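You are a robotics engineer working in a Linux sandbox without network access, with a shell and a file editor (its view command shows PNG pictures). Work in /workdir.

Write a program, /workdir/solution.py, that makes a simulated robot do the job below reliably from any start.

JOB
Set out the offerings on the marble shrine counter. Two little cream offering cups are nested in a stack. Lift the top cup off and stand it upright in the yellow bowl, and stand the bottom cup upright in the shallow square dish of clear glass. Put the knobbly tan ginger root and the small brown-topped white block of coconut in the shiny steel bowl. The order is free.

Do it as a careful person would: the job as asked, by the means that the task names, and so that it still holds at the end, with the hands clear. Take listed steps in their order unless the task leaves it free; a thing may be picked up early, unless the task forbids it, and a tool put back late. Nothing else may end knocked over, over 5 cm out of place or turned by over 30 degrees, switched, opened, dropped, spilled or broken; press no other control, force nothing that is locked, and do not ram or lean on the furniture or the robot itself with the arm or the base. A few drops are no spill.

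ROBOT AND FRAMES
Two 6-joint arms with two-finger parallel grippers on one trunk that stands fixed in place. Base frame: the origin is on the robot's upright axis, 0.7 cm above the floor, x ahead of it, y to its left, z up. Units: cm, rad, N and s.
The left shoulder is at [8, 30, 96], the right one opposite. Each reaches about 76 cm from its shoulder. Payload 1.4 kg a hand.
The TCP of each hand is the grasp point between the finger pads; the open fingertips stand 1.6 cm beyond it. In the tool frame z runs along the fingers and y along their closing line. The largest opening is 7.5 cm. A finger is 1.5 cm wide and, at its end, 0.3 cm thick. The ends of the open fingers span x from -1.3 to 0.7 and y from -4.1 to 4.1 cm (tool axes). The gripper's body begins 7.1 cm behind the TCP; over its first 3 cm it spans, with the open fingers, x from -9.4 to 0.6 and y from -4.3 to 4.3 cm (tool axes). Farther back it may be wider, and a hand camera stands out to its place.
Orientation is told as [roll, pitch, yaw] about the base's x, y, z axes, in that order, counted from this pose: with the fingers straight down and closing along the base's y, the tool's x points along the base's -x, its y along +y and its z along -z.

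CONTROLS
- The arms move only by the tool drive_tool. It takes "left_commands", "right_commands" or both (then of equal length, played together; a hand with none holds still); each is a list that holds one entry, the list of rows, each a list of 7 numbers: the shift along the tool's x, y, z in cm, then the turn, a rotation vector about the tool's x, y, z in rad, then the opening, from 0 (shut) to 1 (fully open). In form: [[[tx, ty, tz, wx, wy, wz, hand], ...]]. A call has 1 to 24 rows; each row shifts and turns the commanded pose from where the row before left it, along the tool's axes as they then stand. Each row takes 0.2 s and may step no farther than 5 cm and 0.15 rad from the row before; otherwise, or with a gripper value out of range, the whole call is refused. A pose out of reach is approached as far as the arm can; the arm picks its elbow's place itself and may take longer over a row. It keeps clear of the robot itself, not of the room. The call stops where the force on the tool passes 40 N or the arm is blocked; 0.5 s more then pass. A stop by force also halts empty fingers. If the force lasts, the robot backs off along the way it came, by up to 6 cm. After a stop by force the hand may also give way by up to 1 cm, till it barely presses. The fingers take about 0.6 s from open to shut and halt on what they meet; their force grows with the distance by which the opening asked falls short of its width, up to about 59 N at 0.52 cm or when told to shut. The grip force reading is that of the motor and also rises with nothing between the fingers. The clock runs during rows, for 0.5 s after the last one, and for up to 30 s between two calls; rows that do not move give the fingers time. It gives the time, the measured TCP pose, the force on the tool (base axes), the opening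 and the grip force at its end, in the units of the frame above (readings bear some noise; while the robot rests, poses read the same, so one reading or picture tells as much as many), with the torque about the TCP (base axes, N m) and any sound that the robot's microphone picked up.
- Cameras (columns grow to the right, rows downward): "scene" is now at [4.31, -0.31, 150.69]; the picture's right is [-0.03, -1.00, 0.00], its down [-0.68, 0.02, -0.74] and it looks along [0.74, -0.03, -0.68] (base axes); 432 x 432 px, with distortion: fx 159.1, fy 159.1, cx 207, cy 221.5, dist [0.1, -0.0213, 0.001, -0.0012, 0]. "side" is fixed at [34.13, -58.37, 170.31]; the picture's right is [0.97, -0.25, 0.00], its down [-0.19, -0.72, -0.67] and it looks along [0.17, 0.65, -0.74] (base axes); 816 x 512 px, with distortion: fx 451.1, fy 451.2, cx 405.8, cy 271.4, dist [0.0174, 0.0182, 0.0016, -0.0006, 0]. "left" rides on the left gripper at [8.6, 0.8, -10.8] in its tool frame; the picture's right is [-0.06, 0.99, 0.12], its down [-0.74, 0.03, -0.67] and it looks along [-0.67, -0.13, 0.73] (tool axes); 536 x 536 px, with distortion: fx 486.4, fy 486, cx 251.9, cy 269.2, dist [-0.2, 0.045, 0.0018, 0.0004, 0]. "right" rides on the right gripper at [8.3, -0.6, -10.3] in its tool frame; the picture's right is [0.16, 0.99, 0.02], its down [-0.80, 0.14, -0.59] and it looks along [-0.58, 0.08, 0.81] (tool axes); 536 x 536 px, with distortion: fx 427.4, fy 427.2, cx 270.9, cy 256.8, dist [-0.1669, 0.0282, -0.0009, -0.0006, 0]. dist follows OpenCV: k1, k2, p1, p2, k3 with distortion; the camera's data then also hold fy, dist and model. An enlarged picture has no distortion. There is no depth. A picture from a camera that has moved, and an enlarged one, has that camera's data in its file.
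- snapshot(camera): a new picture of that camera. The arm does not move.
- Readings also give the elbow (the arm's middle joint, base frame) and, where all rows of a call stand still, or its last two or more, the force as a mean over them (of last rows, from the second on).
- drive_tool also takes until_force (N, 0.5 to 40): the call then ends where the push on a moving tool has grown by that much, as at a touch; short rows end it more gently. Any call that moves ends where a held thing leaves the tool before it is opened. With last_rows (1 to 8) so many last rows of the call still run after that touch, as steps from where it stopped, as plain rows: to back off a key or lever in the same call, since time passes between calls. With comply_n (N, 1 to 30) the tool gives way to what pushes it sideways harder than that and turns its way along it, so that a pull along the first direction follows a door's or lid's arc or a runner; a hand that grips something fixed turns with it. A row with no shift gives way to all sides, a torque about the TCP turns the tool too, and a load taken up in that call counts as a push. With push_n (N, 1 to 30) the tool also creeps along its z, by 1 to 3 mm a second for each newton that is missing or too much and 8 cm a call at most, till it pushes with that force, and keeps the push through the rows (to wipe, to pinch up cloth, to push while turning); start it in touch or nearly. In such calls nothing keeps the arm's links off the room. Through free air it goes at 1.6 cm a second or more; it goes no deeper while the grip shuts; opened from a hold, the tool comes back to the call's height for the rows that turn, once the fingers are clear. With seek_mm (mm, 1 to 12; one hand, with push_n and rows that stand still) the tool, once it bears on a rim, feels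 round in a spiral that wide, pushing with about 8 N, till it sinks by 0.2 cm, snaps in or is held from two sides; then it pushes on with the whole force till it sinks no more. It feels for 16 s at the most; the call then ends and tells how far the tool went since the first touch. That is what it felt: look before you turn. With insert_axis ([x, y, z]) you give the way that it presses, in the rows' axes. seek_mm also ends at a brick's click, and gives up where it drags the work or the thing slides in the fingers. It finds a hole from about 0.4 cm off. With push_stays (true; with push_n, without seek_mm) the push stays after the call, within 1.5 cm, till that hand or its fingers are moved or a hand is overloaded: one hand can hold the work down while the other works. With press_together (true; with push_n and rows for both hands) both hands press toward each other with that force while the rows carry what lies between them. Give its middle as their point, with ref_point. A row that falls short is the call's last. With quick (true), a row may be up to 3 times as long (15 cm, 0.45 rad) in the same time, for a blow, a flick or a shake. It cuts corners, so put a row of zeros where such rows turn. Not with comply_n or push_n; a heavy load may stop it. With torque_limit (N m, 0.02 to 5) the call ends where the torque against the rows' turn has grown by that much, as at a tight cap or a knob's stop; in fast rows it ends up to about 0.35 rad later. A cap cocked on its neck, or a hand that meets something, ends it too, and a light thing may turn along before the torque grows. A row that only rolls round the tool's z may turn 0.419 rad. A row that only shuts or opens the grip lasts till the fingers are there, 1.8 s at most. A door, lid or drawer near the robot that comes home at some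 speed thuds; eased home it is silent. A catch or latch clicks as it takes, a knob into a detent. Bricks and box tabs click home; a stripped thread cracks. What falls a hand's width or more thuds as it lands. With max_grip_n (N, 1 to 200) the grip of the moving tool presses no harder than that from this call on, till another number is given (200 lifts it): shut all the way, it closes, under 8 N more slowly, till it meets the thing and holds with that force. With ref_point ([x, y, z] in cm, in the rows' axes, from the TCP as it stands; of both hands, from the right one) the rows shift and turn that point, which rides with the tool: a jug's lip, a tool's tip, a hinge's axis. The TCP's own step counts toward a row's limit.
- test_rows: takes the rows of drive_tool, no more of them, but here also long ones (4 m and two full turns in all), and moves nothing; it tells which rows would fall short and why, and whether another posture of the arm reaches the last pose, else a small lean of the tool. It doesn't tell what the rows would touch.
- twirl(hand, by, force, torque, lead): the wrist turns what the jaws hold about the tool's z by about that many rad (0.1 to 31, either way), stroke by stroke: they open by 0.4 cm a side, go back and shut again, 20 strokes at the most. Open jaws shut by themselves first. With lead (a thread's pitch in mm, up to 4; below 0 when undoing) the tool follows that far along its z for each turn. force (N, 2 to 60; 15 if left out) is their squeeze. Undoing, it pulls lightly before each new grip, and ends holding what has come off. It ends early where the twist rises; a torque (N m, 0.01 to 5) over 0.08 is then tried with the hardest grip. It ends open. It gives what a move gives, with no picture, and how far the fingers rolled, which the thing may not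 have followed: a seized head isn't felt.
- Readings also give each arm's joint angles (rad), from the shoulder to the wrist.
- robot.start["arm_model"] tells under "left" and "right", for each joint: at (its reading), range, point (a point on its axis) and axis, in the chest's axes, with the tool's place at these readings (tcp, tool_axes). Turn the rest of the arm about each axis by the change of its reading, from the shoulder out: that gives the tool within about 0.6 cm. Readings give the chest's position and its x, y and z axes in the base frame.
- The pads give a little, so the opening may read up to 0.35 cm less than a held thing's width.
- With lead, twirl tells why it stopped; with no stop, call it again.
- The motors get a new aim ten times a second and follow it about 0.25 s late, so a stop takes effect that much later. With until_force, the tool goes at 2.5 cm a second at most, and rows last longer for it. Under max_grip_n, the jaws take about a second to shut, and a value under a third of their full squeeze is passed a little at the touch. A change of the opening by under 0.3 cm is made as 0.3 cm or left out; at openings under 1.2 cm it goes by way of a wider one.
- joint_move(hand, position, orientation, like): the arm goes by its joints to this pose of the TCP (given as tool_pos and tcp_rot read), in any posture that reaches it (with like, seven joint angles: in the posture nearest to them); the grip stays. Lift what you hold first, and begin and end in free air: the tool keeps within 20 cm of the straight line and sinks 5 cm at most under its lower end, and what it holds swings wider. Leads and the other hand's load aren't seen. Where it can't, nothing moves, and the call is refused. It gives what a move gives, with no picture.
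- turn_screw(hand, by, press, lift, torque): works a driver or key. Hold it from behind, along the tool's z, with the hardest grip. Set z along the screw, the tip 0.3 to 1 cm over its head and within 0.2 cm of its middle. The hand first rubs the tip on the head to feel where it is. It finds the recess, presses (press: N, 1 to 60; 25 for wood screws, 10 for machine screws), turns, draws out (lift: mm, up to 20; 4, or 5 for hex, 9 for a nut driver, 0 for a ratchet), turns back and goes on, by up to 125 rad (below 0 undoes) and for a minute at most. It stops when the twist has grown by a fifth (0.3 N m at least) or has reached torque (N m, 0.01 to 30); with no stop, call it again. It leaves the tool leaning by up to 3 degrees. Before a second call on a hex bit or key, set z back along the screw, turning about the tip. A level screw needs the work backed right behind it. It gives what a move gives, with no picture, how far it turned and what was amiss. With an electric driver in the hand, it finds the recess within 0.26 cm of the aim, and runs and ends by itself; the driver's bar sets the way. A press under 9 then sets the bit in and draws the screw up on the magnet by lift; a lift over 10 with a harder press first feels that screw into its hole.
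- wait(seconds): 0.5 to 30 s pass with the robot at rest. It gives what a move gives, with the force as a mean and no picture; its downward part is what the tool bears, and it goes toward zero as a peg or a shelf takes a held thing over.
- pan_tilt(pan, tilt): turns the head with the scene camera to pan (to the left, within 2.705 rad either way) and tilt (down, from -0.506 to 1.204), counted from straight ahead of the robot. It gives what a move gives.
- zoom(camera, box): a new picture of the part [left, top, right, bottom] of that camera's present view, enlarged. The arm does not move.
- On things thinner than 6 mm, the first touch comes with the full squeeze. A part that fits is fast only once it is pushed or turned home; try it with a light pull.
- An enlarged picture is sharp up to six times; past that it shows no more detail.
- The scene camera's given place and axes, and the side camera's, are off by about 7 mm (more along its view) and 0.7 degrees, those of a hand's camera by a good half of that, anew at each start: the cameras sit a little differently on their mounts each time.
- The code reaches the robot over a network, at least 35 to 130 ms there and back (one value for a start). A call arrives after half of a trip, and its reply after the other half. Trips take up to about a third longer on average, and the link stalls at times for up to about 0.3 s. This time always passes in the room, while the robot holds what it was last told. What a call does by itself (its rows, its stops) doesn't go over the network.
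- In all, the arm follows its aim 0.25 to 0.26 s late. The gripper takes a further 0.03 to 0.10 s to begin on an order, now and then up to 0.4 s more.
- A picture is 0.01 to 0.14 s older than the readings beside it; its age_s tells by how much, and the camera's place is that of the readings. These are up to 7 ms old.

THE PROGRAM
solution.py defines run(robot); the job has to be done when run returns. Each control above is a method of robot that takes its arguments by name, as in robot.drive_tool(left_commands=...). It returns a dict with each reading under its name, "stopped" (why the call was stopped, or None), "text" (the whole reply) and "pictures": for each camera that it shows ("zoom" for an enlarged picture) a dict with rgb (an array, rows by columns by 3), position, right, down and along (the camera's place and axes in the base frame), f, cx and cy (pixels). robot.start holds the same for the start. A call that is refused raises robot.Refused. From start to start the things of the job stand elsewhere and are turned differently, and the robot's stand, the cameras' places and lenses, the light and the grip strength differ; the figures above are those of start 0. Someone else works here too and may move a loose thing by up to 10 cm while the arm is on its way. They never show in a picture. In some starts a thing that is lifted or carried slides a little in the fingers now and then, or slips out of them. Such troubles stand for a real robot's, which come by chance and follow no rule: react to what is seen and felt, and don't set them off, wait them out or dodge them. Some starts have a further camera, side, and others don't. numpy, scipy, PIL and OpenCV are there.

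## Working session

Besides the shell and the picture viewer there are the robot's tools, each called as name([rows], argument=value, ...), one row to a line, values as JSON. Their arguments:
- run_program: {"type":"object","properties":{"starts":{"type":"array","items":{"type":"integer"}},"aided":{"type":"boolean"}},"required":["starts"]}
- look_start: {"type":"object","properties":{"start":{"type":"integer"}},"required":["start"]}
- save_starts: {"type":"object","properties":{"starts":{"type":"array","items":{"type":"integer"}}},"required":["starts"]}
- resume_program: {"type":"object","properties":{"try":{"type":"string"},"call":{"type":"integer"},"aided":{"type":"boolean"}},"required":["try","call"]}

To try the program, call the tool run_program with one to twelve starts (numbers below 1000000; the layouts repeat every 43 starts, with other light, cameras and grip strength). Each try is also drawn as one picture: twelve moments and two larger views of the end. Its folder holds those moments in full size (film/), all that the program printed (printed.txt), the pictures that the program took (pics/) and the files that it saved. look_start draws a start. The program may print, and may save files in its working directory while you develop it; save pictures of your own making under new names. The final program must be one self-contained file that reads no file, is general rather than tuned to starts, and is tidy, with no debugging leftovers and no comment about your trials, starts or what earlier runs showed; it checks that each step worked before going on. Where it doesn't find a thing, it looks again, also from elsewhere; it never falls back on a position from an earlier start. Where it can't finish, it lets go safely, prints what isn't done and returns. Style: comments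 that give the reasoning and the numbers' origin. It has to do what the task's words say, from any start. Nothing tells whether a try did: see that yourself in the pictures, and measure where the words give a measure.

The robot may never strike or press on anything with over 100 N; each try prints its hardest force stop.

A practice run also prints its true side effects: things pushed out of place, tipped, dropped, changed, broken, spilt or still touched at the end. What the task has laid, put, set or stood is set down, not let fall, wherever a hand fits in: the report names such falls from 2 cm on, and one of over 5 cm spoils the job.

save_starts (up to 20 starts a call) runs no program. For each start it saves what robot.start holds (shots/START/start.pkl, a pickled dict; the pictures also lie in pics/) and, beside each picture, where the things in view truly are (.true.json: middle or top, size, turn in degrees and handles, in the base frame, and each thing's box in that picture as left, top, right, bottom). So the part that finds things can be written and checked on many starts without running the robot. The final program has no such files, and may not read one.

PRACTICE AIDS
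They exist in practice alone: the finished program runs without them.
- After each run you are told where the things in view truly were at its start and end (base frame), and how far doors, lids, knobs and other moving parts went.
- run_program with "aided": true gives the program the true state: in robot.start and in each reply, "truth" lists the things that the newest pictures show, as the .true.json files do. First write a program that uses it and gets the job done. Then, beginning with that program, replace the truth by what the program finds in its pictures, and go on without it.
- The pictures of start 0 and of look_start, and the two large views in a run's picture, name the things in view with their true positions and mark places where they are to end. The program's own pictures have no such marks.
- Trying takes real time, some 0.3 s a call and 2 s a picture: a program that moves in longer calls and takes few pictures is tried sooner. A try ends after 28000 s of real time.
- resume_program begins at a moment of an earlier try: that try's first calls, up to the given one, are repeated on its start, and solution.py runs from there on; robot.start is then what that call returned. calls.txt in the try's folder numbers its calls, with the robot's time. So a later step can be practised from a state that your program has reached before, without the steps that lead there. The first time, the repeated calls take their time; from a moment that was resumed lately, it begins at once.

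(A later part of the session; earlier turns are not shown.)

```bash
cd /workdir/dev && cat parts/30_survey.py
```

```text
# ------------------------------------------------- the counter from the head

MATCH = 0.47  # least score of a thing; the best of many guesses on bare veins reaches about 0.4


class Counter:
    """The marble top: its height, the heading to its wall, and how far off its edge and the wall are."""

    def __init__(self, z, yaw, front, back):
        self.z, self.yaw, self.front, self.back = z, yaw, front, back
        self.inward, self.leftward = heading(yaw), heading(yaw + np.pi / 2)
        self.middle = self.inward * (front + back) / 2 + z * UP

    def covers(self, points, margin=0.0):
        depth = points @ self.inward
        return (depth > self.front + margin) & (depth < self.back - margin)

    def distance(self, points):
        """Distance from the counter and its wall; the edge is known to a centimetre or so."""
        depth = points @ self.inward
        return np.minimum(np.maximum(points[..., 2] - self.z, self.front - 1.2 - depth), self.back - 1.2 - depth)


def counter_heading(picture, pan, z):
    """The heading, near the head's, across which the longest straight lines run."""
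    image = blur(np.log(top_view([picture], 65 * heading(pan) + z * UP, pan, (150, 130), 3).rgb + 20), 0.8)

    def straightness(degrees):
        warp = cv2.getRotationMatrix2D((225, 195), -degrees, 1) - [0, 0, 75]
        strip = cv2.warpAffine(image, warp, (300, 210))
        return (np.median(np.gradient(strip, axis=0), 1) ** 2).sum()

    return pan + max(np.arange(-25, 25.1, 0.5), key=straightness) * DEGREE


def find_counter(pictures, yaw, z, per_cm, arms):
    """The counter is the band with veins; the wall behind it and the doors below it are plain."""
    view = top_view(pictures, 65 * heading(yaw) + z * UP, yaw, (110, 80), per_cm)
    change = np.abs(np.gradient(blur(np.log(view.rgb.mean(-1) + 20), 0.3 * per_cm), axis=1))
    change[~view.valid | covered(view, arms)] = 0
    veined = np.percentile(change, 60, axis=1)
    gain = np.cumsum(np.minimum(veined / (np.percentile(veined, 80) + 1e-9), 0.7) - 0.35)
    last = np.argmax(gain - np.minimum.accumulate(gain))
    first = np.argmin(gain[:last + 1])
    # The band ends at the lower edge of the slab's front face, which is veined too.
    return Counter(z, yaw, view.on_level([0, last], z - SLAB) @ heading(yaw),
                   view.on_level([0, first], z) @ heading(yaw))


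class Survey:
    """The counter as the head camera sees it, redrawn from above, and the things in it."""

    PER_CM = 10  # about the detail that the head camera's enlargements hold at the counter

    def __init__(self, pictures, counter, arms):
        self.counter = counter
        self.view = top_view(pictures, counter.middle + 4 * counter.inward, counter.yaw,
                             (2 * SPAN, counter.back - counter.front + 20), self.PER_CM)
        self.hidden = covered(self.view, arms) | ~self.view.valid
        self.ground = self.view.on_level(self.view.pixels(), counter.z)
        self.top = counter.covers(self.ground, 0.5) & ~self.hidden
        self.colours = colours(self.view.rgb, self.top)
        self.edges = Edges(self.view, self.hidden)

    def response(self, thing, anchor):
        """How well the thing's outline matches with the point `anchor` moved to every second pixel."""
        points, tangents, used = (part[0] for part in thing.shape.outline(thing.inward(self.view.position)[None]))
        if thing.upright:  # its top rings alone, for they look alike all over the counter
            used = used & (points[:, 2] > 0.9 * thing.shape.height)
        uv, ahead = (self.view.project(thing.outward(points[used] + step * tangents[used])) for step in (0, 0.01))
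        u, v = unit(ahead - uv).T
        uv = np.round((uv - self.view.project(anchor)) / 2).astype(int)
        half = np.abs(uv).max()
        kernel = np.zeros((2 * half + 1, 2 * half + 1, 2), np.float32)
        kernel[uv[:, 1] + half, uv[:, 0] + half] = np.column_stack([v * v - u * u, -2 * u * v]) / len(u)
        field = self.edges.field(2.0)[::2, ::2]
        return sum(cv2.filter2D(field[..., i], -1, kernel[..., i], borderType=cv2.BORDER_CONSTANT)
                   for i in (0, 1))

    def guesses(self, kind, rest, near, allowed):
        """A few likely poses for a thing that rests so, on the level of the spot `near`."""
        if kind in FOODS:
            yaws, scales = np.arange(0, 360 if kind == "ginger" or any(rest) else 180, 45), [1.0]
        elif kind == "glass":  # its faint double rim matches only at nearly the right turn and size
            yaws, scales = np.arange(0, 90, 4.5), [0.9, 0.95, 1.0, 1.05]
        else:
            yaws, scales = np.arange(0, 360, 12 if rest[1] else 360), [1.0]
        models = [Thing.resting(kind, near, yaw * DEGREE, rest, scale) for yaw in yaws for scale in scales]
        anchor = models[0].middle if kind in FOODS or any(rest) else models[0].at_height(SHAPES[kind].height)
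        if kind in FOODS:  # a small warm patch on a plain ground
            warm = (self.colours["warm"] & ~self.hidden)[::2, ::2].astype(np.float32)
            responses = [blur(warm, 4) - 1.5 * blur(warm, 11)]
        else:
            responses = (self.response(model, anchor) for model in models)
        best, which = -1.0, 0
        for index, response in enumerate(responses):
            best, which = np.maximum(best, response), np.where(response > best, index, which)
        shifts = self.view.on_level(self.view.pixels()[::2, ::2], anchor[2]) - anchor
        best = best * allowed(near + shifts)
        peaks = np.argwhere((best == ndimage.maximum_filter(best, 9)) & (best > max(0.5 * best.max(), 0.05)))
        for row, column in sorted(peaks, key=lambda peak: -best[tuple(peak)])[:5]:
            for model in models if kind in FOODS else [models[which[row, column]]]:
                yield model.moved(shifts[row, column])

    def colour_fit(self, thing):
        """1 if enough of the thing's area has its colour, and less in proportion."""
        area = thing.mask(self.view) & ~self.hidden
        colour, least = LOOKS[thing.kind]
        return min(1.0, np.count_nonzero(self.colours[colour] & area) / max(np.count_nonzero(area), 1) / least)

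    def refit(self, thing, size=0.0):
        """The thing fitted near where it is given; its score is cut if its colour is wrong."""
        yaw = 0.3 if thing.kind in FOODS or not thing.upright else 0.05 * thing.shape.square
        thing = self.edges.fit(thing, twist=(0, 0, yaw), size=size)
        thing.score *= self.colour_fit(thing)
        return thing

    def matches(self, kind, near, allowed):
        fitted = [self.refit(guess, 0.025) for rest in RESTS.get(kind, [(0, 0)])
                  for guess in self.guesses(kind, rest, near, allowed) if self.colour_fit(guess) > 0.5]
        return [thing for thing in fitted if thing.score > MATCH]

    def without(self, mask):
        """This survey with a further part of it counted as hidden."""
        part = copy.copy(self)
        part.hidden = self.hidden | mask
        part.edges = Edges(self.view, part.hidden)
        return part

    def find(self, kind, near, others=()):
        """The matches for a kind on the counter, where none of the others stands."""
        def free(places):
            gaps = [length((places - other.middle) * LEVEL) - other.shape.wall[0, 0] for other in others]
            return self.counter.covers(places) & np.all(np.array(gaps) > 1.3, 0)

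        part = self.without(covered(self.view, [other for other in others if other.kind in ("yellow", "steel")]))
        return part.matches(kind, np.array([*near[:2], self.counter.z]), free)

    def find_in(self, kind, vessel):
        """The matches for a kind on the floor of a vessel, whose near wall hides a part of them."""
        shape = vessel.shape
        mouth = hull_mask(self.view, vessel.outward(shape.ring(*shape.top[-2])[0]))
        return self.without(vessel.mask(self.view) & ~mouth).matches(
            kind, vessel.at_height(shape.floor), lambda places: shape.radii(vessel.inward(places)) < shape.top[1, 0])

    def shows(self, thing):
        """Whether enough of the thing's place is in view to tell that it is gone."""
        area = thing.mask(self.view)
        return (area & ~self.hidden).sum() > 0.75 * area.sum()

    def ornaments(self, things):
        """The pagodas and the censer: big coloured or dark patches, whose nearest point is their foot."""
        known = grow(covered(self.view, things), 4) | self.hidden
        known |= self.ground @ self.counter.inward < self.counter.front
        sight = (self.ground - self.view.position) * LEVEL
        found = []
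        for kind, colour in (("pagoda", self.colours["warm"] | self.colours["yellow"]),
                             ("censer", self.colours["dark"])):
            labels, count = ndimage.label(grow(~grow(~colour | known, 12), 12))  # thin streaks go
            for label in range(1, count + 1):
                patch = sight[labels == label]
                if len(patch) > 50 * self.PER_CM ** 2:
                    radius, ranges = SHAPES[kind].wall[0, 0], length(patch)
                    way = unit(patch[ranges < ranges.min() + 2 * radius].mean(0))
                    place = self.view.position + way * (ranges.min() + 0.9 * radius)
                    found.append(Thing(kind, [*place[:2], self.counter.z]))
        return found

    def chart(self, things):
        """The marble's brightness, and where nothing stands on it."""
        bare = ~grow(~self.top | ~self.colours["plain"] | covered(self.view, things), 3)
        return Chart(self.view, self.counter.z, np.dstack([np.log(self.view.rgb.mean(-1) + 10), bare]))


# ------------------------------------------ finding a hand by the marble's veins

def veins(grey, seen):
    """The fine pattern of an image, without its shading, from the seen pixels alone."""
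    weight = seen.astype(np.float32)
    fine, coarse = (blur(grey * weight, sigma) / (blur(weight, sigma) + 1e-4) for sigma in (1, 5))
    return (fine - coarse) * weight


class Chart:
    """The veins of the marble as a map, on which a hand's camera finds its own pose."""

    def __init__(self, view, z, layers):
        self.view, self.z, self.layers = view, z, layers

    def matches(self, picture, hidden, window):
        """Points of the marble, and the pixels at which the picture shows their patch of veins."""
        rays = picture.rays(picture.pixels())
        ground = picture.position + rays * (self.z - picture.position[2]) / np.minimum(rays[..., 2:], -1e-3)
        grey, bare = np.moveaxis(sample(self.layers, self.view.project(ground)), -1, 0)
        bare = (bare > 0.99) & (rays[..., 2] < -0.1) & ~hidden
        points, pixels = [], []
        if bare.sum() < 1000:
            return points, pixels
        plain = colours(picture.rgb, bare)["plain"] & ~hidden
        seen = np.pad(veins(np.log(picture.rgb.mean(-1) + 10), ~grow(~plain, 2)), window)
        drawn = veins(grey, bare)
        rows, columns = 17, 29  # wider than high, since the marble is seen at a slant
        for v, u in itertools.product(range(0, len(bare) - rows, 7), range(0, len(bare.T) - columns, 12)):
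            if bare[v:v + rows, u:u + columns].mean() < 0.8:
                continue
            response = cv2.matchTemplate(seen[v:v + rows + 2 * window, u:u + columns + 2 * window],
                                         drawn[v:v + rows, u:u + columns], cv2.TM_CCOEFF_NORMED)
            _, peak, _, (i, j) = cv2.minMaxLoc(response)
            if peak > 0.5 and 0 < i < 2 * window and 0 < j < 2 * window:
                before, after = response[[j, j - 1], [i - 1, i]], response[[j, j + 1], [i + 1, i]]
                fraction = (after - before) / (4 * peak - 2 * before - 2 * after + 1e-6)
                points.append(ground[v + rows // 2, u + columns // 2])
                pixels.append((u + columns // 2 + i - window, v + rows // 2 + j - window) + fraction)
        return np.array(points), np.array(pixels)

    def locate(self, picture, hidden, position, axes, doubt):
        """The true pose of the tool that carries this picture, or None if too few veins agree.

        `doubt` is 1 where the given pose may be off by 2 cm and 5 degrees, and less in proportion.
        """
        picture, hidden = picture.halved(), grow(hidden, 6)[::2, ::2]
        for window in (int(56 * doubt), 6, 3):
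            points, pixels = self.matches(picture.moved(position, axes), hidden, window)
            if len(points) < 25:
                return None
            spread = np.array([1.5, 1.5, 1.2, 0.06, 0.06, 0.06]) * (window + 4) / 56

            def misses(change):
                step = change * spread
                return picture.moved(position + step[:3], turn(step[3:]) @ axes).project(points) - pixels

            change, agreeing = consensus(misses, 3.0 if window > 10 else 1.2)
            position, axes = position + (change * spread)[:3], turn((change * spread)[3:]) @ axes
        return (position, axes) if agreeing >= max(25, len(points) / 2) else None


def consensus(misses, tolerance):
    """The six numbers, each about 1 in size, that bring most of `misses` under the tolerance."""
    first = misses(np.zeros(6))
    slopes = np.stack([(misses(step) - first) * 1e3 for step in np.eye(6) / 1e3], -1)
    triples = np.random.default_rng(0).integers(len(first), size=(1500, 3))
    a, b = slopes[triples].reshape(-1, 6, 6), first[triples].reshape(-1, 6, 1)
    tries = -np.linalg.solve(a.transpose(0, 2, 1) @ a + np.eye(6), a.transpose(0, 2, 1) @ b)[..., 0]
    errors = length(first + np.einsum("nij,kj->kni", slopes, tries)) / tolerance
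    best = np.argmax(np.maximum(1 - errors ** 2, 0).sum(1) - 0.1 * (tries ** 2).sum(1))
    agree = errors[best] < 1
    fit = least_squares(lambda x: np.r_[misses(x)[agree].ravel(), x], tries[best], loss="soft_l1", f_scale=0.5)
    return fit.x, agree.sum()
```

```bash
cd /workdir/dev && cat parts/40_arm.py parts/50_plan.py
```

```text
# ---------------------------------------------------------------------- arms

SIDES = {"left": 1.0, "right": -1.0}
# Link lengths (cm) and the forearm's crank (rad), as robot.start["arm_model"] gives them.
UPPER_ARM, FOREARM, CRANK, WRIST, TOOL_AHEAD, TOOL_ASIDE = 26.4, 25.22, 0.2402, 7.4, 16.66, 4.4
# Ranges of swivel, shoulder, elbow and the wrist's pitch, yaw and roll, a little inside the true
# ones. The elbow keeps a bend, for a nearly straight arm can't be steered lengthwise.
LOWEST = np.array([-2.4, -1.45, CRANK + 0.33, -1.44, -1.44, -1.95])
HIGHEST = np.array([2.4, 2.0, 2.95, 1.44, 1.44, 1.95])
# How far each joint's command has to lead it before friction lets it move (rad, on the low side).
FRICTION = np.array([0.002, 0.006, 0.004, 0.002, 0.002, 0.002])
FULL_OPENING = 7.5
RELEASE = 1.0  # how much wider than the load the fingers open to let go, cm
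SQUEEZE = 30  # N, half of what the gripper can: firm, and harmless to china, root and dried nut
CORNER = np.array([0.6, 0.0, 1.6])  # of the fingertips: their lowest point when the hand tilts forward
# A finger's two outer edges as its camera sees them: x, distance from the pad's face, z (tool axes).
FINGER_EDGES = ([(0.6, 0, 1.6), (-0.73, 0, 1.6), (-3.93, 0, -3.0)],
                [(0.6, 0.24, 1.6), (0.6, 0.52, 0), (0.6, 0.74, -1.2), (0.6, 2.16, -4.5)])


def orientation(yaw, tilt):
    """Tool axes with a level closing line, the fingers tilted from straight down toward `yaw`."""
    yaw, tilt = np.broadcast_arrays(yaw, tilt)
    z = np.sin(tilt)[..., None] * heading(yaw) - np.cos(tilt)[..., None] * UP
    y = heading(yaw + np.pi / 2)
    return np.stack([np.cross(y, z), y, z], -1)


def both_fingers(points, width):
    """Points of one finger, with y counted from its pad, on each of the two at this opening."""
    points = np.array(points, float) + (0, width / 2, 0)
    return points, points * (1, -1, 1)


def finger_mask(picture, width):
    """What the fingers cover in a picture that is given in the tool's frame."""
    back, side = FINGER_EDGES
    blade, root = [*back, *side[:3]], [*back[1:], *side[2:], (0.6, 3, -6), (-9, 0, -6)]
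    return np.any([hull_mask(picture, part) for points in (blade, root) for part in both_fingers(points, width)], 0)


class Arm:
    """One arm. Its poses and joint angles are the true ones, in the chart's frame, not those read."""

    def __init__(self, robot, hand):
        self.robot, self.hand = robot, hand
        self.base = np.array([6.0, 30 * SIDES[hand], 96.0])  # on the swivel's axis
        self.reply = robot.start
        # The true tool differs from its reading as by errors of the wrist's joints and a shift.
        self.shift, self.wrist_error, self.located = np.zeros(3), np.zeros(6), False
        self.command = self.reading()
        self.aim = self.joints(*self.command)
        self.sense, self.trim = np.zeros(6), np.zeros(6)
        self.opening = FULL_OPENING
        self.held, self.held_width = None, 0.0  # a thing in the tool's frame, and the opening it gives
        self.lens = (np.array(robot.start["pictures"][hand]["position"]) - self.command[0]) @ self.command[1]
        self.mount_errors = []

    def reading(self):
        axes = Rotation.from_euler("xyz", self.reply[self.hand + "_tcp_rot"]).as_matrix() * (-1, 1, -1)
        return np.array(self.reply[self.hand + "_tool_pos"], float), axes

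    def measured(self):
        position, axes = self.reading()
        return self.joints(position + self.shift, axes) + self.wrist_error

    def pose(self):
        return self.pose_at(self.measured())

    def correct(self, position, axes):
        """Take this as the tool's present pose."""
        joints = self.measured()
        turns = least_squares(lambda x: turn_vector(axes.T @ self.links(joints + np.r_[0, 0, 0, x])[1]), np.zeros(3))
        change = np.r_[0, 0, 0, turns.x]
        self.wrist_error, self.aim = self.wrist_error + change, self.aim + change
        self.shift = self.shift + position - self.pose()[0]
        self.located = True

    def width(self):
        return self.reply[self.hand + "_width"]

    def links(self, joints):
        """Places of shoulder, elbow, wrist and TCP, and the tool's axes, as they would be read."""
        swivel, shoulder, elbow, pitch, yaw, roll = np.moveaxis(joints, -1, 0)[..., None]
        out, across = heading(swivel[..., 0]), heading(swivel[..., 0] + np.pi / 2)

        def slant(angle):
            return np.sin(angle) * out + np.cos(angle) * UP

        droop = shoulder + elbow + pitch
        z = np.cos(yaw) * slant(droop) + np.sin(yaw) * across
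        under = slant(droop + np.pi / 2)
        x = np.cos(roll) * under + np.sin(roll) * np.cross(z, under)
        steps = [self.base + 2 * out, UPPER_ARM * slant(shoulder), FOREARM * slant(shoulder + elbow - CRANK),
                 WRIST * slant(droop) + TOOL_AHEAD * z + TOOL_ASIDE * x]
        return np.cumsum(steps, 0), np.stack([x, np.cross(z, x), z], -1)

    def pose_at(self, joints):
        places, axes = self.links(joints)
        return places[3] + self.shift, axes

    def joints(self, position, axes):
        """Joint angles for true poses; out of reach, the elbow comes out straight."""
        x, z = axes[..., 0], axes[..., 2]
        wrist = position - self.shift - TOOL_AHEAD * z - TOOL_ASIDE * x - self.base
        swivel = bearing(wrist)
        out, across = heading(swivel), heading(swivel + np.pi / 2)
        droop = np.arctan2((z * out).sum(-1), z[..., 2]) % (2 * np.pi)
        ahead = length(wrist * LEVEL) - 2 - WRIST * np.sin(droop)
        high = wrist[..., 2] - WRIST * np.cos(droop)
        cosine = (ahead ** 2 + high ** 2 - UPPER_ARM ** 2 - FOREARM ** 2) / (2 * UPPER_ARM * FOREARM)
        bend = np.arccos(cosine.clip(-1, 1))
        shoulder = np.arctan2(ahead, high) - np.arctan2(FOREARM * np.sin(bend), UPPER_ARM + FOREARM * np.cos(bend))
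        under = np.cos(droop)[..., None] * out - np.sin(droop)[..., None] * UP
        roll = np.arctan2((x * np.cross(z, under)).sum(-1), (x * under).sum(-1))
        return np.stack([swivel, shoulder, bend + CRANK, droop - shoulder - bend - CRANK,
                         np.arcsin((z * across).sum(-1).clip(-1, 1)), roll], -1)

    def reaches(self, position, axes):
        joints = self.joints(position, axes)
        return ((joints > LOWEST) & (joints < HIGHEST)).all(-1)

    def nearest(self, position, axes):
        """Joints for a pose; if need be with the fingers tilted up, which reaches farther, or drawn back."""
        tilts, backs = combinations(np.arange(0, 41) * DEGREE, np.arange(0, 8.0, 0.5))
        way = bearing(position - self.base)
        positions = position - backs[:, None] * heading(way)
        turned = turn(tilts[:, None] * heading(way - np.pi / 2)) @ axes
        best = np.argmin(tilts + 0.15 * backs + 9 * ~self.reaches(positions, turned))
        return self.joints(positions[best], turned[best]).clip(LOWEST, HIGHEST)

    def folded(self):
        """Joints with the hand before the chest, clear of the counter and below the head's view of it."""
        side = SIDES[self.hand]
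        return self.joints(np.array([23, 13 * side, 103]) + self.shift,
                           orientation(-45 * DEGREE * side, 60 * DEGREE)) + self.wrist_error

    def balls(self, joints, width):
        """Centres and radii of balls that stand for the hand and the arm at these joint angles."""
        share, z = combinations((0, 0.4, 1), (1.6, 1.0, 0.3, -0.5, -1.4, -2.4, -3.4, -4.4, -5.4))
        x = 0.6 - share * (1.33 + 0.7 * (1.6 - z))
        thickness = np.interp(-z, (-1.6, 0, 1.2, 5.4), (0.24, 0.52, 0.74, 2.55))
        fingers = np.vstack(both_fingers(np.column_stack([x, thickness, z]), width))
        housing = np.column_stack(combinations((-0.4, -8.4), (-3.6, -1.2, 1.2, 3.6), (-6.3, -7.9)))
        camera = self.lens + (0.7, 0, -1.0)  # a 2 cm cube behind its lens, on a stalk
        stalk = np.linspace((0.5, 0, -12), camera, 5)[:-1]
        motor = np.linspace((-4.4, 0, -10), (-4.4, 0, -19), 3)
        groups = [(fingers, 0.0), (housing, 1.2), (camera[None], 1.45), (stalk, 0.9), (motor, 3.6)]
        places, axes = self.links(joints)
        hand = np.vstack([points for points, _ in groups]) @ np.swapaxes(axes, -1, -2)
        arm = np.concatenate([np.linspace(places[i], places[i + 1], 5, axis=-2)[..., 1:, :] for i in (0, 1)], -2)
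        radii = np.concatenate([np.full(len(points), radius) for points, radius in groups] + [np.full(8, 4.0)])
        return np.concatenate([hand + places[3][..., None, :], arm], -2) + self.shift, radii

    def mask(self, picture):
        """What the arm and its load cover in a picture from the head, with a margin for their doubt."""
        centres, radii = self.balls(self.aim, self.width())
        corners = unit(np.column_stack(combinations(*[(-1.0, 0, 1)] * 3)))
        shells = centres[:, None] + (radii[:, None, None] + (0.6 if self.located else 1.2)) * corners
        parts = [shells[:27], shells[27:54], shells[54:70], shells[70:75], shells[[75, 76, 77, -1]],
                 shells[78:82], shells[81:]]
        mask = np.any([hull_mask(picture, part.reshape(-1, 3)) for part in parts], 0)
        return mask | self.load().mask(picture) if self.held else mask

    def load(self):
        return self.held.moved(*self.pose())

    def drive(self, steps):
        """Send one row for each of these joint aims, each led by the friction and the trim."""
        for start in range(0, len(steps), 24):
            rows, (position, before) = [], self.command
            for joints, sense in steps[start:start + 24]:
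                led = joints - self.wrist_error + sense * FRICTION + self.trim
                places, axes = self.links(led.clip(LOWEST - 0.06, HIGHEST + 0.06))
                rows.append(np.r_[(places[3] - position) @ before, turn_vector(before.T @ axes),
                                  self.opening / FULL_OPENING].tolist())
                position, before = places[3], axes
            self.reply = self.robot.drive_tool(**{self.hand + "_commands": [rows]}, max_grip_n=SQUEEZE)
            self.command, self.aim, self.sense = (position, before), joints, sense
            if self.reply["stopped"]:  # the robot then takes the measured pose as the commanded one
                self.command, self.aim, self.trim = self.reading(), self.measured(), np.zeros(6)
            self.feel_load()
            if self.reply["stopped"]:
                raise Setback(f"the {self.hand} arm was stopped")

    def feel_load(self):
        """Fingers that have closed farther than on their load have lost it."""
        if self.held and self.width() < self.held_width - 1.0:
            self.held, self.opening = None, self.width()
            raise Setback(f"the load slipped out of the {self.hand} hand")

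    def sense_toward(self, change):
        return np.where(np.abs(change) > 0.002, np.sign(change), self.sense)

    def follow(self, waypoints, pace=3.0):
        """Go through these joint angles in straight lines, at `pace` cm a row."""
        steps = []
        for start, end in zip([self.aim, *waypoints], waypoints):
            positions, axes = self.pose_at(np.linspace(start, end, 9))
            travel = length(np.diff(positions, axis=0)).max()
            turning = length(turn_vector(axes[1:] @ axes[:-1].transpose(0, 2, 1))).max()
            count = int(np.ceil(8 * max(travel, 35 * turning) / pace))
            self.sense = self.sense_toward(end - start)
            steps += [(joints, self.sense) for joints in np.linspace(start, end, count + 1)[1:]]
        self.drive(steps)

    def settle(self, joints, tolerance=0.12, rounds=6):
        """Go slowly to these joint angles, and trim the command till the readings agree."""
        self.follow([joints], pace=1.0)
        for _ in range(rounds):
            if np.abs(self.pose_at(joints)[0] - self.pose()[0]).max() < tolerance:
                break
            error = (joints - self.measured()).clip(-0.03, 0.03)
            self.trim = (self.trim + 0.9 * error).clip(-0.04, 0.04)
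            self.drive([(joints, self.sense_toward(error))])

    def grip(self, opening):
        self.opening = float(np.clip(opening, 0, FULL_OPENING))
        self.drive([(self.aim, self.sense)] * 2)

    def take(self, thing, width):
        """Shut the fingers on a thing of about this width; False, with the fingers open, if it isn't there."""
        opening = self.opening
        self.grip(0)
        if abs(self.width() - width) > 1.2:
            self.grip(opening)
            return False
        held = thing.seen_from(*self.pose())
        self.held, self.held_width = held.moved(held.middle * (0, -1, 0)), self.width()  # the pads centre it
        return True

    def release(self):
        self.held = None
        self.grip(self.width() + RELEASE)

    def pause(self, seconds):
        self.reply = self.robot.wait(seconds=seconds)
        self.feel_load()

    def photo(self):
        """A picture from the hand, in the tool's frame; the fingertips in it set the camera's place right."""
        position, axes = self.reading()
        picture = Picture.of(self.robot.snapshot(camera=self.hand)["pictures"][self.hand])
        picture = picture.moved(-position @ axes, axes.T)
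        if not self.held and len(self.mount_errors) < 5:
            lines = [pair for edge in FINGER_EDGES for line in both_fingers(edge, self.width())
                     for pair in zip(line, line[1:])]
            points = np.vstack([np.linspace(a, b, 12)[1:-1] for a, b in lines])
            tangents = np.repeat([b - a for a, b in lines], 10, 0)
            edges, error = Edges(picture, ~picture.valid), np.zeros(3)
            for soft, spread in ((8, 0.45), (2.5, 0.15), (0.8, 0.06)):
                error, score = climb(lambda errors: edges.support(points - errors[:, None], tangents,
                                                                  np.ones(len(points)), soft),
                                     error, [spread] * 3, 9, 300)
            if score > 0.6:
                self.mount_errors.append(error)
        if self.mount_errors:
            picture.position += np.median(self.mount_errors, 0)
            self.lens = picture.position
        return picture

    def look(self, chart):
        """Take a picture and find from it the load's pose and the hand's. Gives the picture's edges."""
        picture = self.photo()
        hidden = finger_mask(picture, self.width())
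        if self.held:
            self.follow_load(Edges(picture.moved(*self.pose()), hidden))
            hidden |= grow(self.held.mask(picture), 4)
        found = chart.locate(picture, hidden, *self.pose(), 0.45 if self.located else 1.0)
        if found:
            self.correct(*found)
        return Edges(picture.moved(*self.pose()), hidden)

    def follow_load(self, edges):
        """See how far the load has slid in the fingers; its weight takes it downward."""
        slid = edges.fit(self.load(), shift=(0.1, 0.1, 0.3), soft=7)
        if slid.score > MATCH:
            self.held = slid.seen_from(*self.pose())


# ------------------------------------------------------------------ planning

Grasp = namedtuple("Grasp", "cost position axes opening width held")
Landing = namedtuple("Landing", "cost position axes fall spot above")  # above: where the load clears the rim


def grips(thing):
    """Ways to pinch a thing: (point, its height over the fingertips, closing angle or None, width, cost)."""
    if thing.kind == "stack":
        # 1.2 cm of the top cup stand out, and the fingertips must stay above the lower rim.
        return [(thing.at_height(4.8), 0.85, None, 4.7, 0.0)]
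    if thing.kind == "cup":
        # The deeper the pinch, the farther the cup can slide in it; the higher, the farther the hand reaches.
        return [(thing.at_height(3.6), depth, None, 4.7, 1.7 - depth) for depth in (1.7, 1.25, 0.85)]
    yaw = bearing(thing.axes[:, 0])
    if thing.kind == "coconut":
        return [(thing.middle, 0.45, yaw + np.pi / 2, 2.85, 0.0), (thing.middle, 0.45, yaw, 4.05, 0.2)]
    return [(thing.middle, 0.75, yaw + np.pi / 2, 3.0, 0.0), (thing.middle, 0.75, yaw, 5.9, 2.0)]


def lifted(thing):
    """What comes along when this thing is pinched and lifted."""
    return Thing("cup", thing.at_height(1.2), thing.axes, thing.scale) if thing.kind == "stack" else thing


class Planner:
    """Chooses poses and ways for one arm among the things that it must not touch."""

    def __init__(self, arm, counter, obstacles):
        self.arm, self.counter, self.obstacles = arm, counter, obstacles

    def clearance(self, joints, width, load=None):
        """Least gap to the surroundings: of the fingers (with their load), and of the rest."""
        centres, radii = self.arm.balls(joints, width)
        if load:
            positions, axes = self.arm.pose_at(joints)
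            centres = np.concatenate([centres, positions[:, None] + load.surface @ axes.transpose(0, 2, 1)], 1)
            radii = np.r_[radii, np.zeros(len(load.surface))]
        gaps = self.counter.distance(centres)
        for thing in self.obstacles:
            near = ((centres[..., :2] - thing.place[:2]) ** 2).sum(-1) < (thing.shape.radius + 8) ** 2
            gaps[near] = np.minimum(gaps[near], thing.distance(centres[near]))
        gaps -= radii
        return gaps[:, radii == 0].min(1), gaps[:, radii > 0].min(1)

    def strain(self, positions, axes, width):
        """A cost for standing at these poses: infinite out of reach or in touch, small where at ease."""
        cost = np.full(len(positions), np.inf)
        able = self.arm.reaches(positions, axes)
        if able.any():
            joints = self.arm.joints(positions[able], axes[able])
            fingers, rest = self.clearance(joints, width)
            ease = (np.maximum(1.2 - rest, 0) ** 2 + 3 * np.maximum(0.8 - fingers, 0) ** 2
                    + 0.4 * joints[:, 4] ** 2 + 8 * np.maximum(LOWEST[2] + 0.3 - joints[:, 2], 0) ** 2)
            cost[able] = np.where(np.minimum(fingers, rest) > 0.15, ease, np.inf)
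        return cost

    def grasps(self, thing):
        """The best grasp for each way of pinching and each tilt, cheapest first."""
        found = []
        way = bearing(thing.place - self.arm.base)
        for point, depth, closing, width, cost in grips(thing):
            tilts, yaws = combinations(np.arange(14, 71, 2) * DEGREE, way + np.arange(-80, 81, 4) * DEGREE)
            askew = 0 * yaws if closing is None else (yaws - closing) % np.pi - np.pi / 2
            axes = orientation(yaws, tilts)
            # The point goes in the middle of the stretch that the pads have at its height.
            ahead = np.clip(depth / np.tan(2 * tilts), -0.4, 0.6)
            positions = point - depth * UP - ahead[:, None] * heading(yaws) - axes @ CORNER
            opening = min(width + (1.8 if closing is None else 2.8), FULL_OPENING)
            costs = (cost + self.strain(positions, axes, opening) + (askew * width / 0.7) ** 2
                     + (tilts - 40 * DEGREE) ** 2)
            costs[np.abs(askew) * width > 1.6] = np.inf
            for tilt in np.unique(tilts[np.isfinite(costs)]):
                i = np.argmin(np.where(tilts == tilt, costs, np.inf))
                held = lifted(thing).seen_from(positions[i], axes[i])
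                found.append(Grasp(costs[i], positions[i], axes[i], opening, width, held))
        return sorted(found, key=lambda grasp: grasp.cost)

    def landing(self, held, width, spots, spot_costs):
        """The best pose to let go of a load over one of these spots, or None."""
        cup = held.kind == "cup"
        level = orientation(0.0, 45 * DEGREE)
        level = Rotation.align_vectors([UP], [level @ held.axes[:, 2]])[0].as_matrix() @ level
        way = bearing(spots.mean(0) - self.arm.base)
        leans, yaws, which = combinations((np.arange(-9, 10, 3) if cup else np.arange(-24, 37, 6)) * DEGREE,
                                          way + np.arange(-45, 46, 15) * DEGREE, np.arange(len(spots)))
        axes = turn(yaws[:, None] * UP) @ turn(leans[:, None] * (0, -1, 0)) @ level
        positions = spots[which] - axes @ (held.place if cup else held.middle)
        points = positions[:, None] + held.surface @ axes.transpose(0, 2, 1)
        floor, rim = np.full(points.shape[:2], self.counter.z), self.counter.z + 1
        for thing in self.obstacles:
            if length(spots - thing.place).min() < 8:
                floor, rim = np.maximum(floor, thing.top_under(points)), max(rim, thing.surface[:, 2].max())
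        aboves = positions + (rim + 1.5 - points[..., 2].min(1))[:, None] * UP
        positions[:, 2] += (floor - points[..., 2]).max(1)
        falls = (positions + axes @ held.middle - spots[which])[:, 2] - held.shape.height / 2
        per_cm = 4.0 if cup else 1.5
        costs = spot_costs[which] + (leans / (0.12 if cup else 0.6)) ** 2 + per_cm * falls
        best = Landing(np.inf, None, None, None, None, None)
        for rise in np.arange(0, 5.0, 0.25):  # where the hand doesn't fit in, it stops short
            worth = np.flatnonzero((costs + per_cm * rise < best.cost) & (falls + rise < 4.5))
            totals = costs[worth] + per_cm * rise + self.strain(positions[worth] + rise * UP, axes[worth],
                                                                width + RELEASE)
            if len(worth) and totals.min() < best.cost:
                i = worth[np.argmin(totals)]
                best = Landing(totals.min(), positions[i] + rise * UP, axes[i], falls[i] + rise, spots[which[i]], aboves[i])
        return best

    def transfer(self, thing, spots, spot_costs):
        """The grasp that goes best with a landing on one of these spots: (cost, grasp)."""
        best = np.inf, None
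        for grasp in self.grasps(thing):
            if grasp.cost + 0.3 > best[0]:
                break
            landing = self.landing(grasp.held, grasp.width, spots, spot_costs)
            if grasp.cost + landing.cost < best[0]:
                best = grasp.cost + landing.cost, grasp
        return best

    def go_to_see(self, position, axes, back):
        """Go for a look at `position` from about `back` cm before it, clear of everything."""
        yaw, width = bearing(axes[:, 2]), max(self.arm.opening, self.arm.width())
        tilt = min(np.arccos(-axes[2, 2]), 42 * DEGREE)
        backs, rises = combinations(np.linspace(back, 0, 5), np.arange(0, 10.0, 1.5))
        positions = position - backs[:, None] * heading(yaw) + rises[:, None] * UP
        joints = np.array([self.arm.nearest(p, orientation(yaw, tilt)) for p in positions])
        gaps = np.minimum(*self.clearance(joints, width, self.arm.held))
        costs = rises - backs + 20 * np.maximum((1.5 if self.arm.located else 3.0) - gaps, 0)
        if self.arm.held:  # if it slips, it is to land on the counter
            costs += 20 * np.maximum(self.counter.front + 6 - positions @ self.counter.inward, 0)
        self.go(joints[np.argmin(costs)])

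    def route(self, goal, width):
        """Joint waypoints to the goal: the shortest way, up and back as need be, that keeps clear."""
        arm, ends = self.arm, np.array([self.arm.aim, goal])
        end_places, end_axes = arm.pose_at(ends)
        end_gaps = np.minimum(*self.clearance(ends, width, arm.held))
        margin = 1.8 if arm.located else 3.0

        def leg_cost(start, end):
            joints = np.linspace(start, end, 2 + int(np.abs(end - start).max() / 0.04))
            places = arm.pose_at(joints)[0]
            # Near its ends, a way need be no clearer than they are.
            wanted = np.minimum(margin, (end_gaps + 0.2 * length(places[:, None] - end_places)).min(1) - 0.1)
            lack = np.maximum(wanted - np.minimum(*self.clearance(joints, width, arm.held)), 0).max()
            if arm.held:
                lack += 0.1 * np.maximum(self.counter.front + 4 - places @ self.counter.inward, 0).mean()
            return length(np.diff(places, axis=0)).sum() + 40 * lack

        offsets = list(itertools.product((0, 3, 6, 10, 15), (0, 6, 13, 22)))
        firsts, lasts = ([arm.nearest(place + rise * UP - back * heading(end[0]), axes) for rise, back in offsets
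                          if length((place - arm.base) * LEVEL) - back > 20 or not back]
                         for end, place, axes in zip(ends, end_places, end_axes))
        firsts = [(leg_cost(ends[0], joints), arm.pose_at(joints)[0], joints) for joints in firsts]
        lasts = [(leg_cost(joints, ends[1]), arm.pose_at(joints)[0], joints) for joints in lasts]
        pairs = [(a[0] + b[0], length(a[1] - b[1]), a[2], b[2]) for a in firsts for b in lasts]
        best, way = np.inf, None
        for cost, span, first, last in sorted(pairs, key=lambda pair: pair[0] + pair[1]):
            if cost + span < best - 0.5:
                cost += leg_cost(first, last)
                if cost < best:
                    best, way = cost, [first, last, goal]
        return way

    def go(self, goal):
        self.arm.follow(self.route(goal, max(self.arm.opening, self.arm.width())))
```

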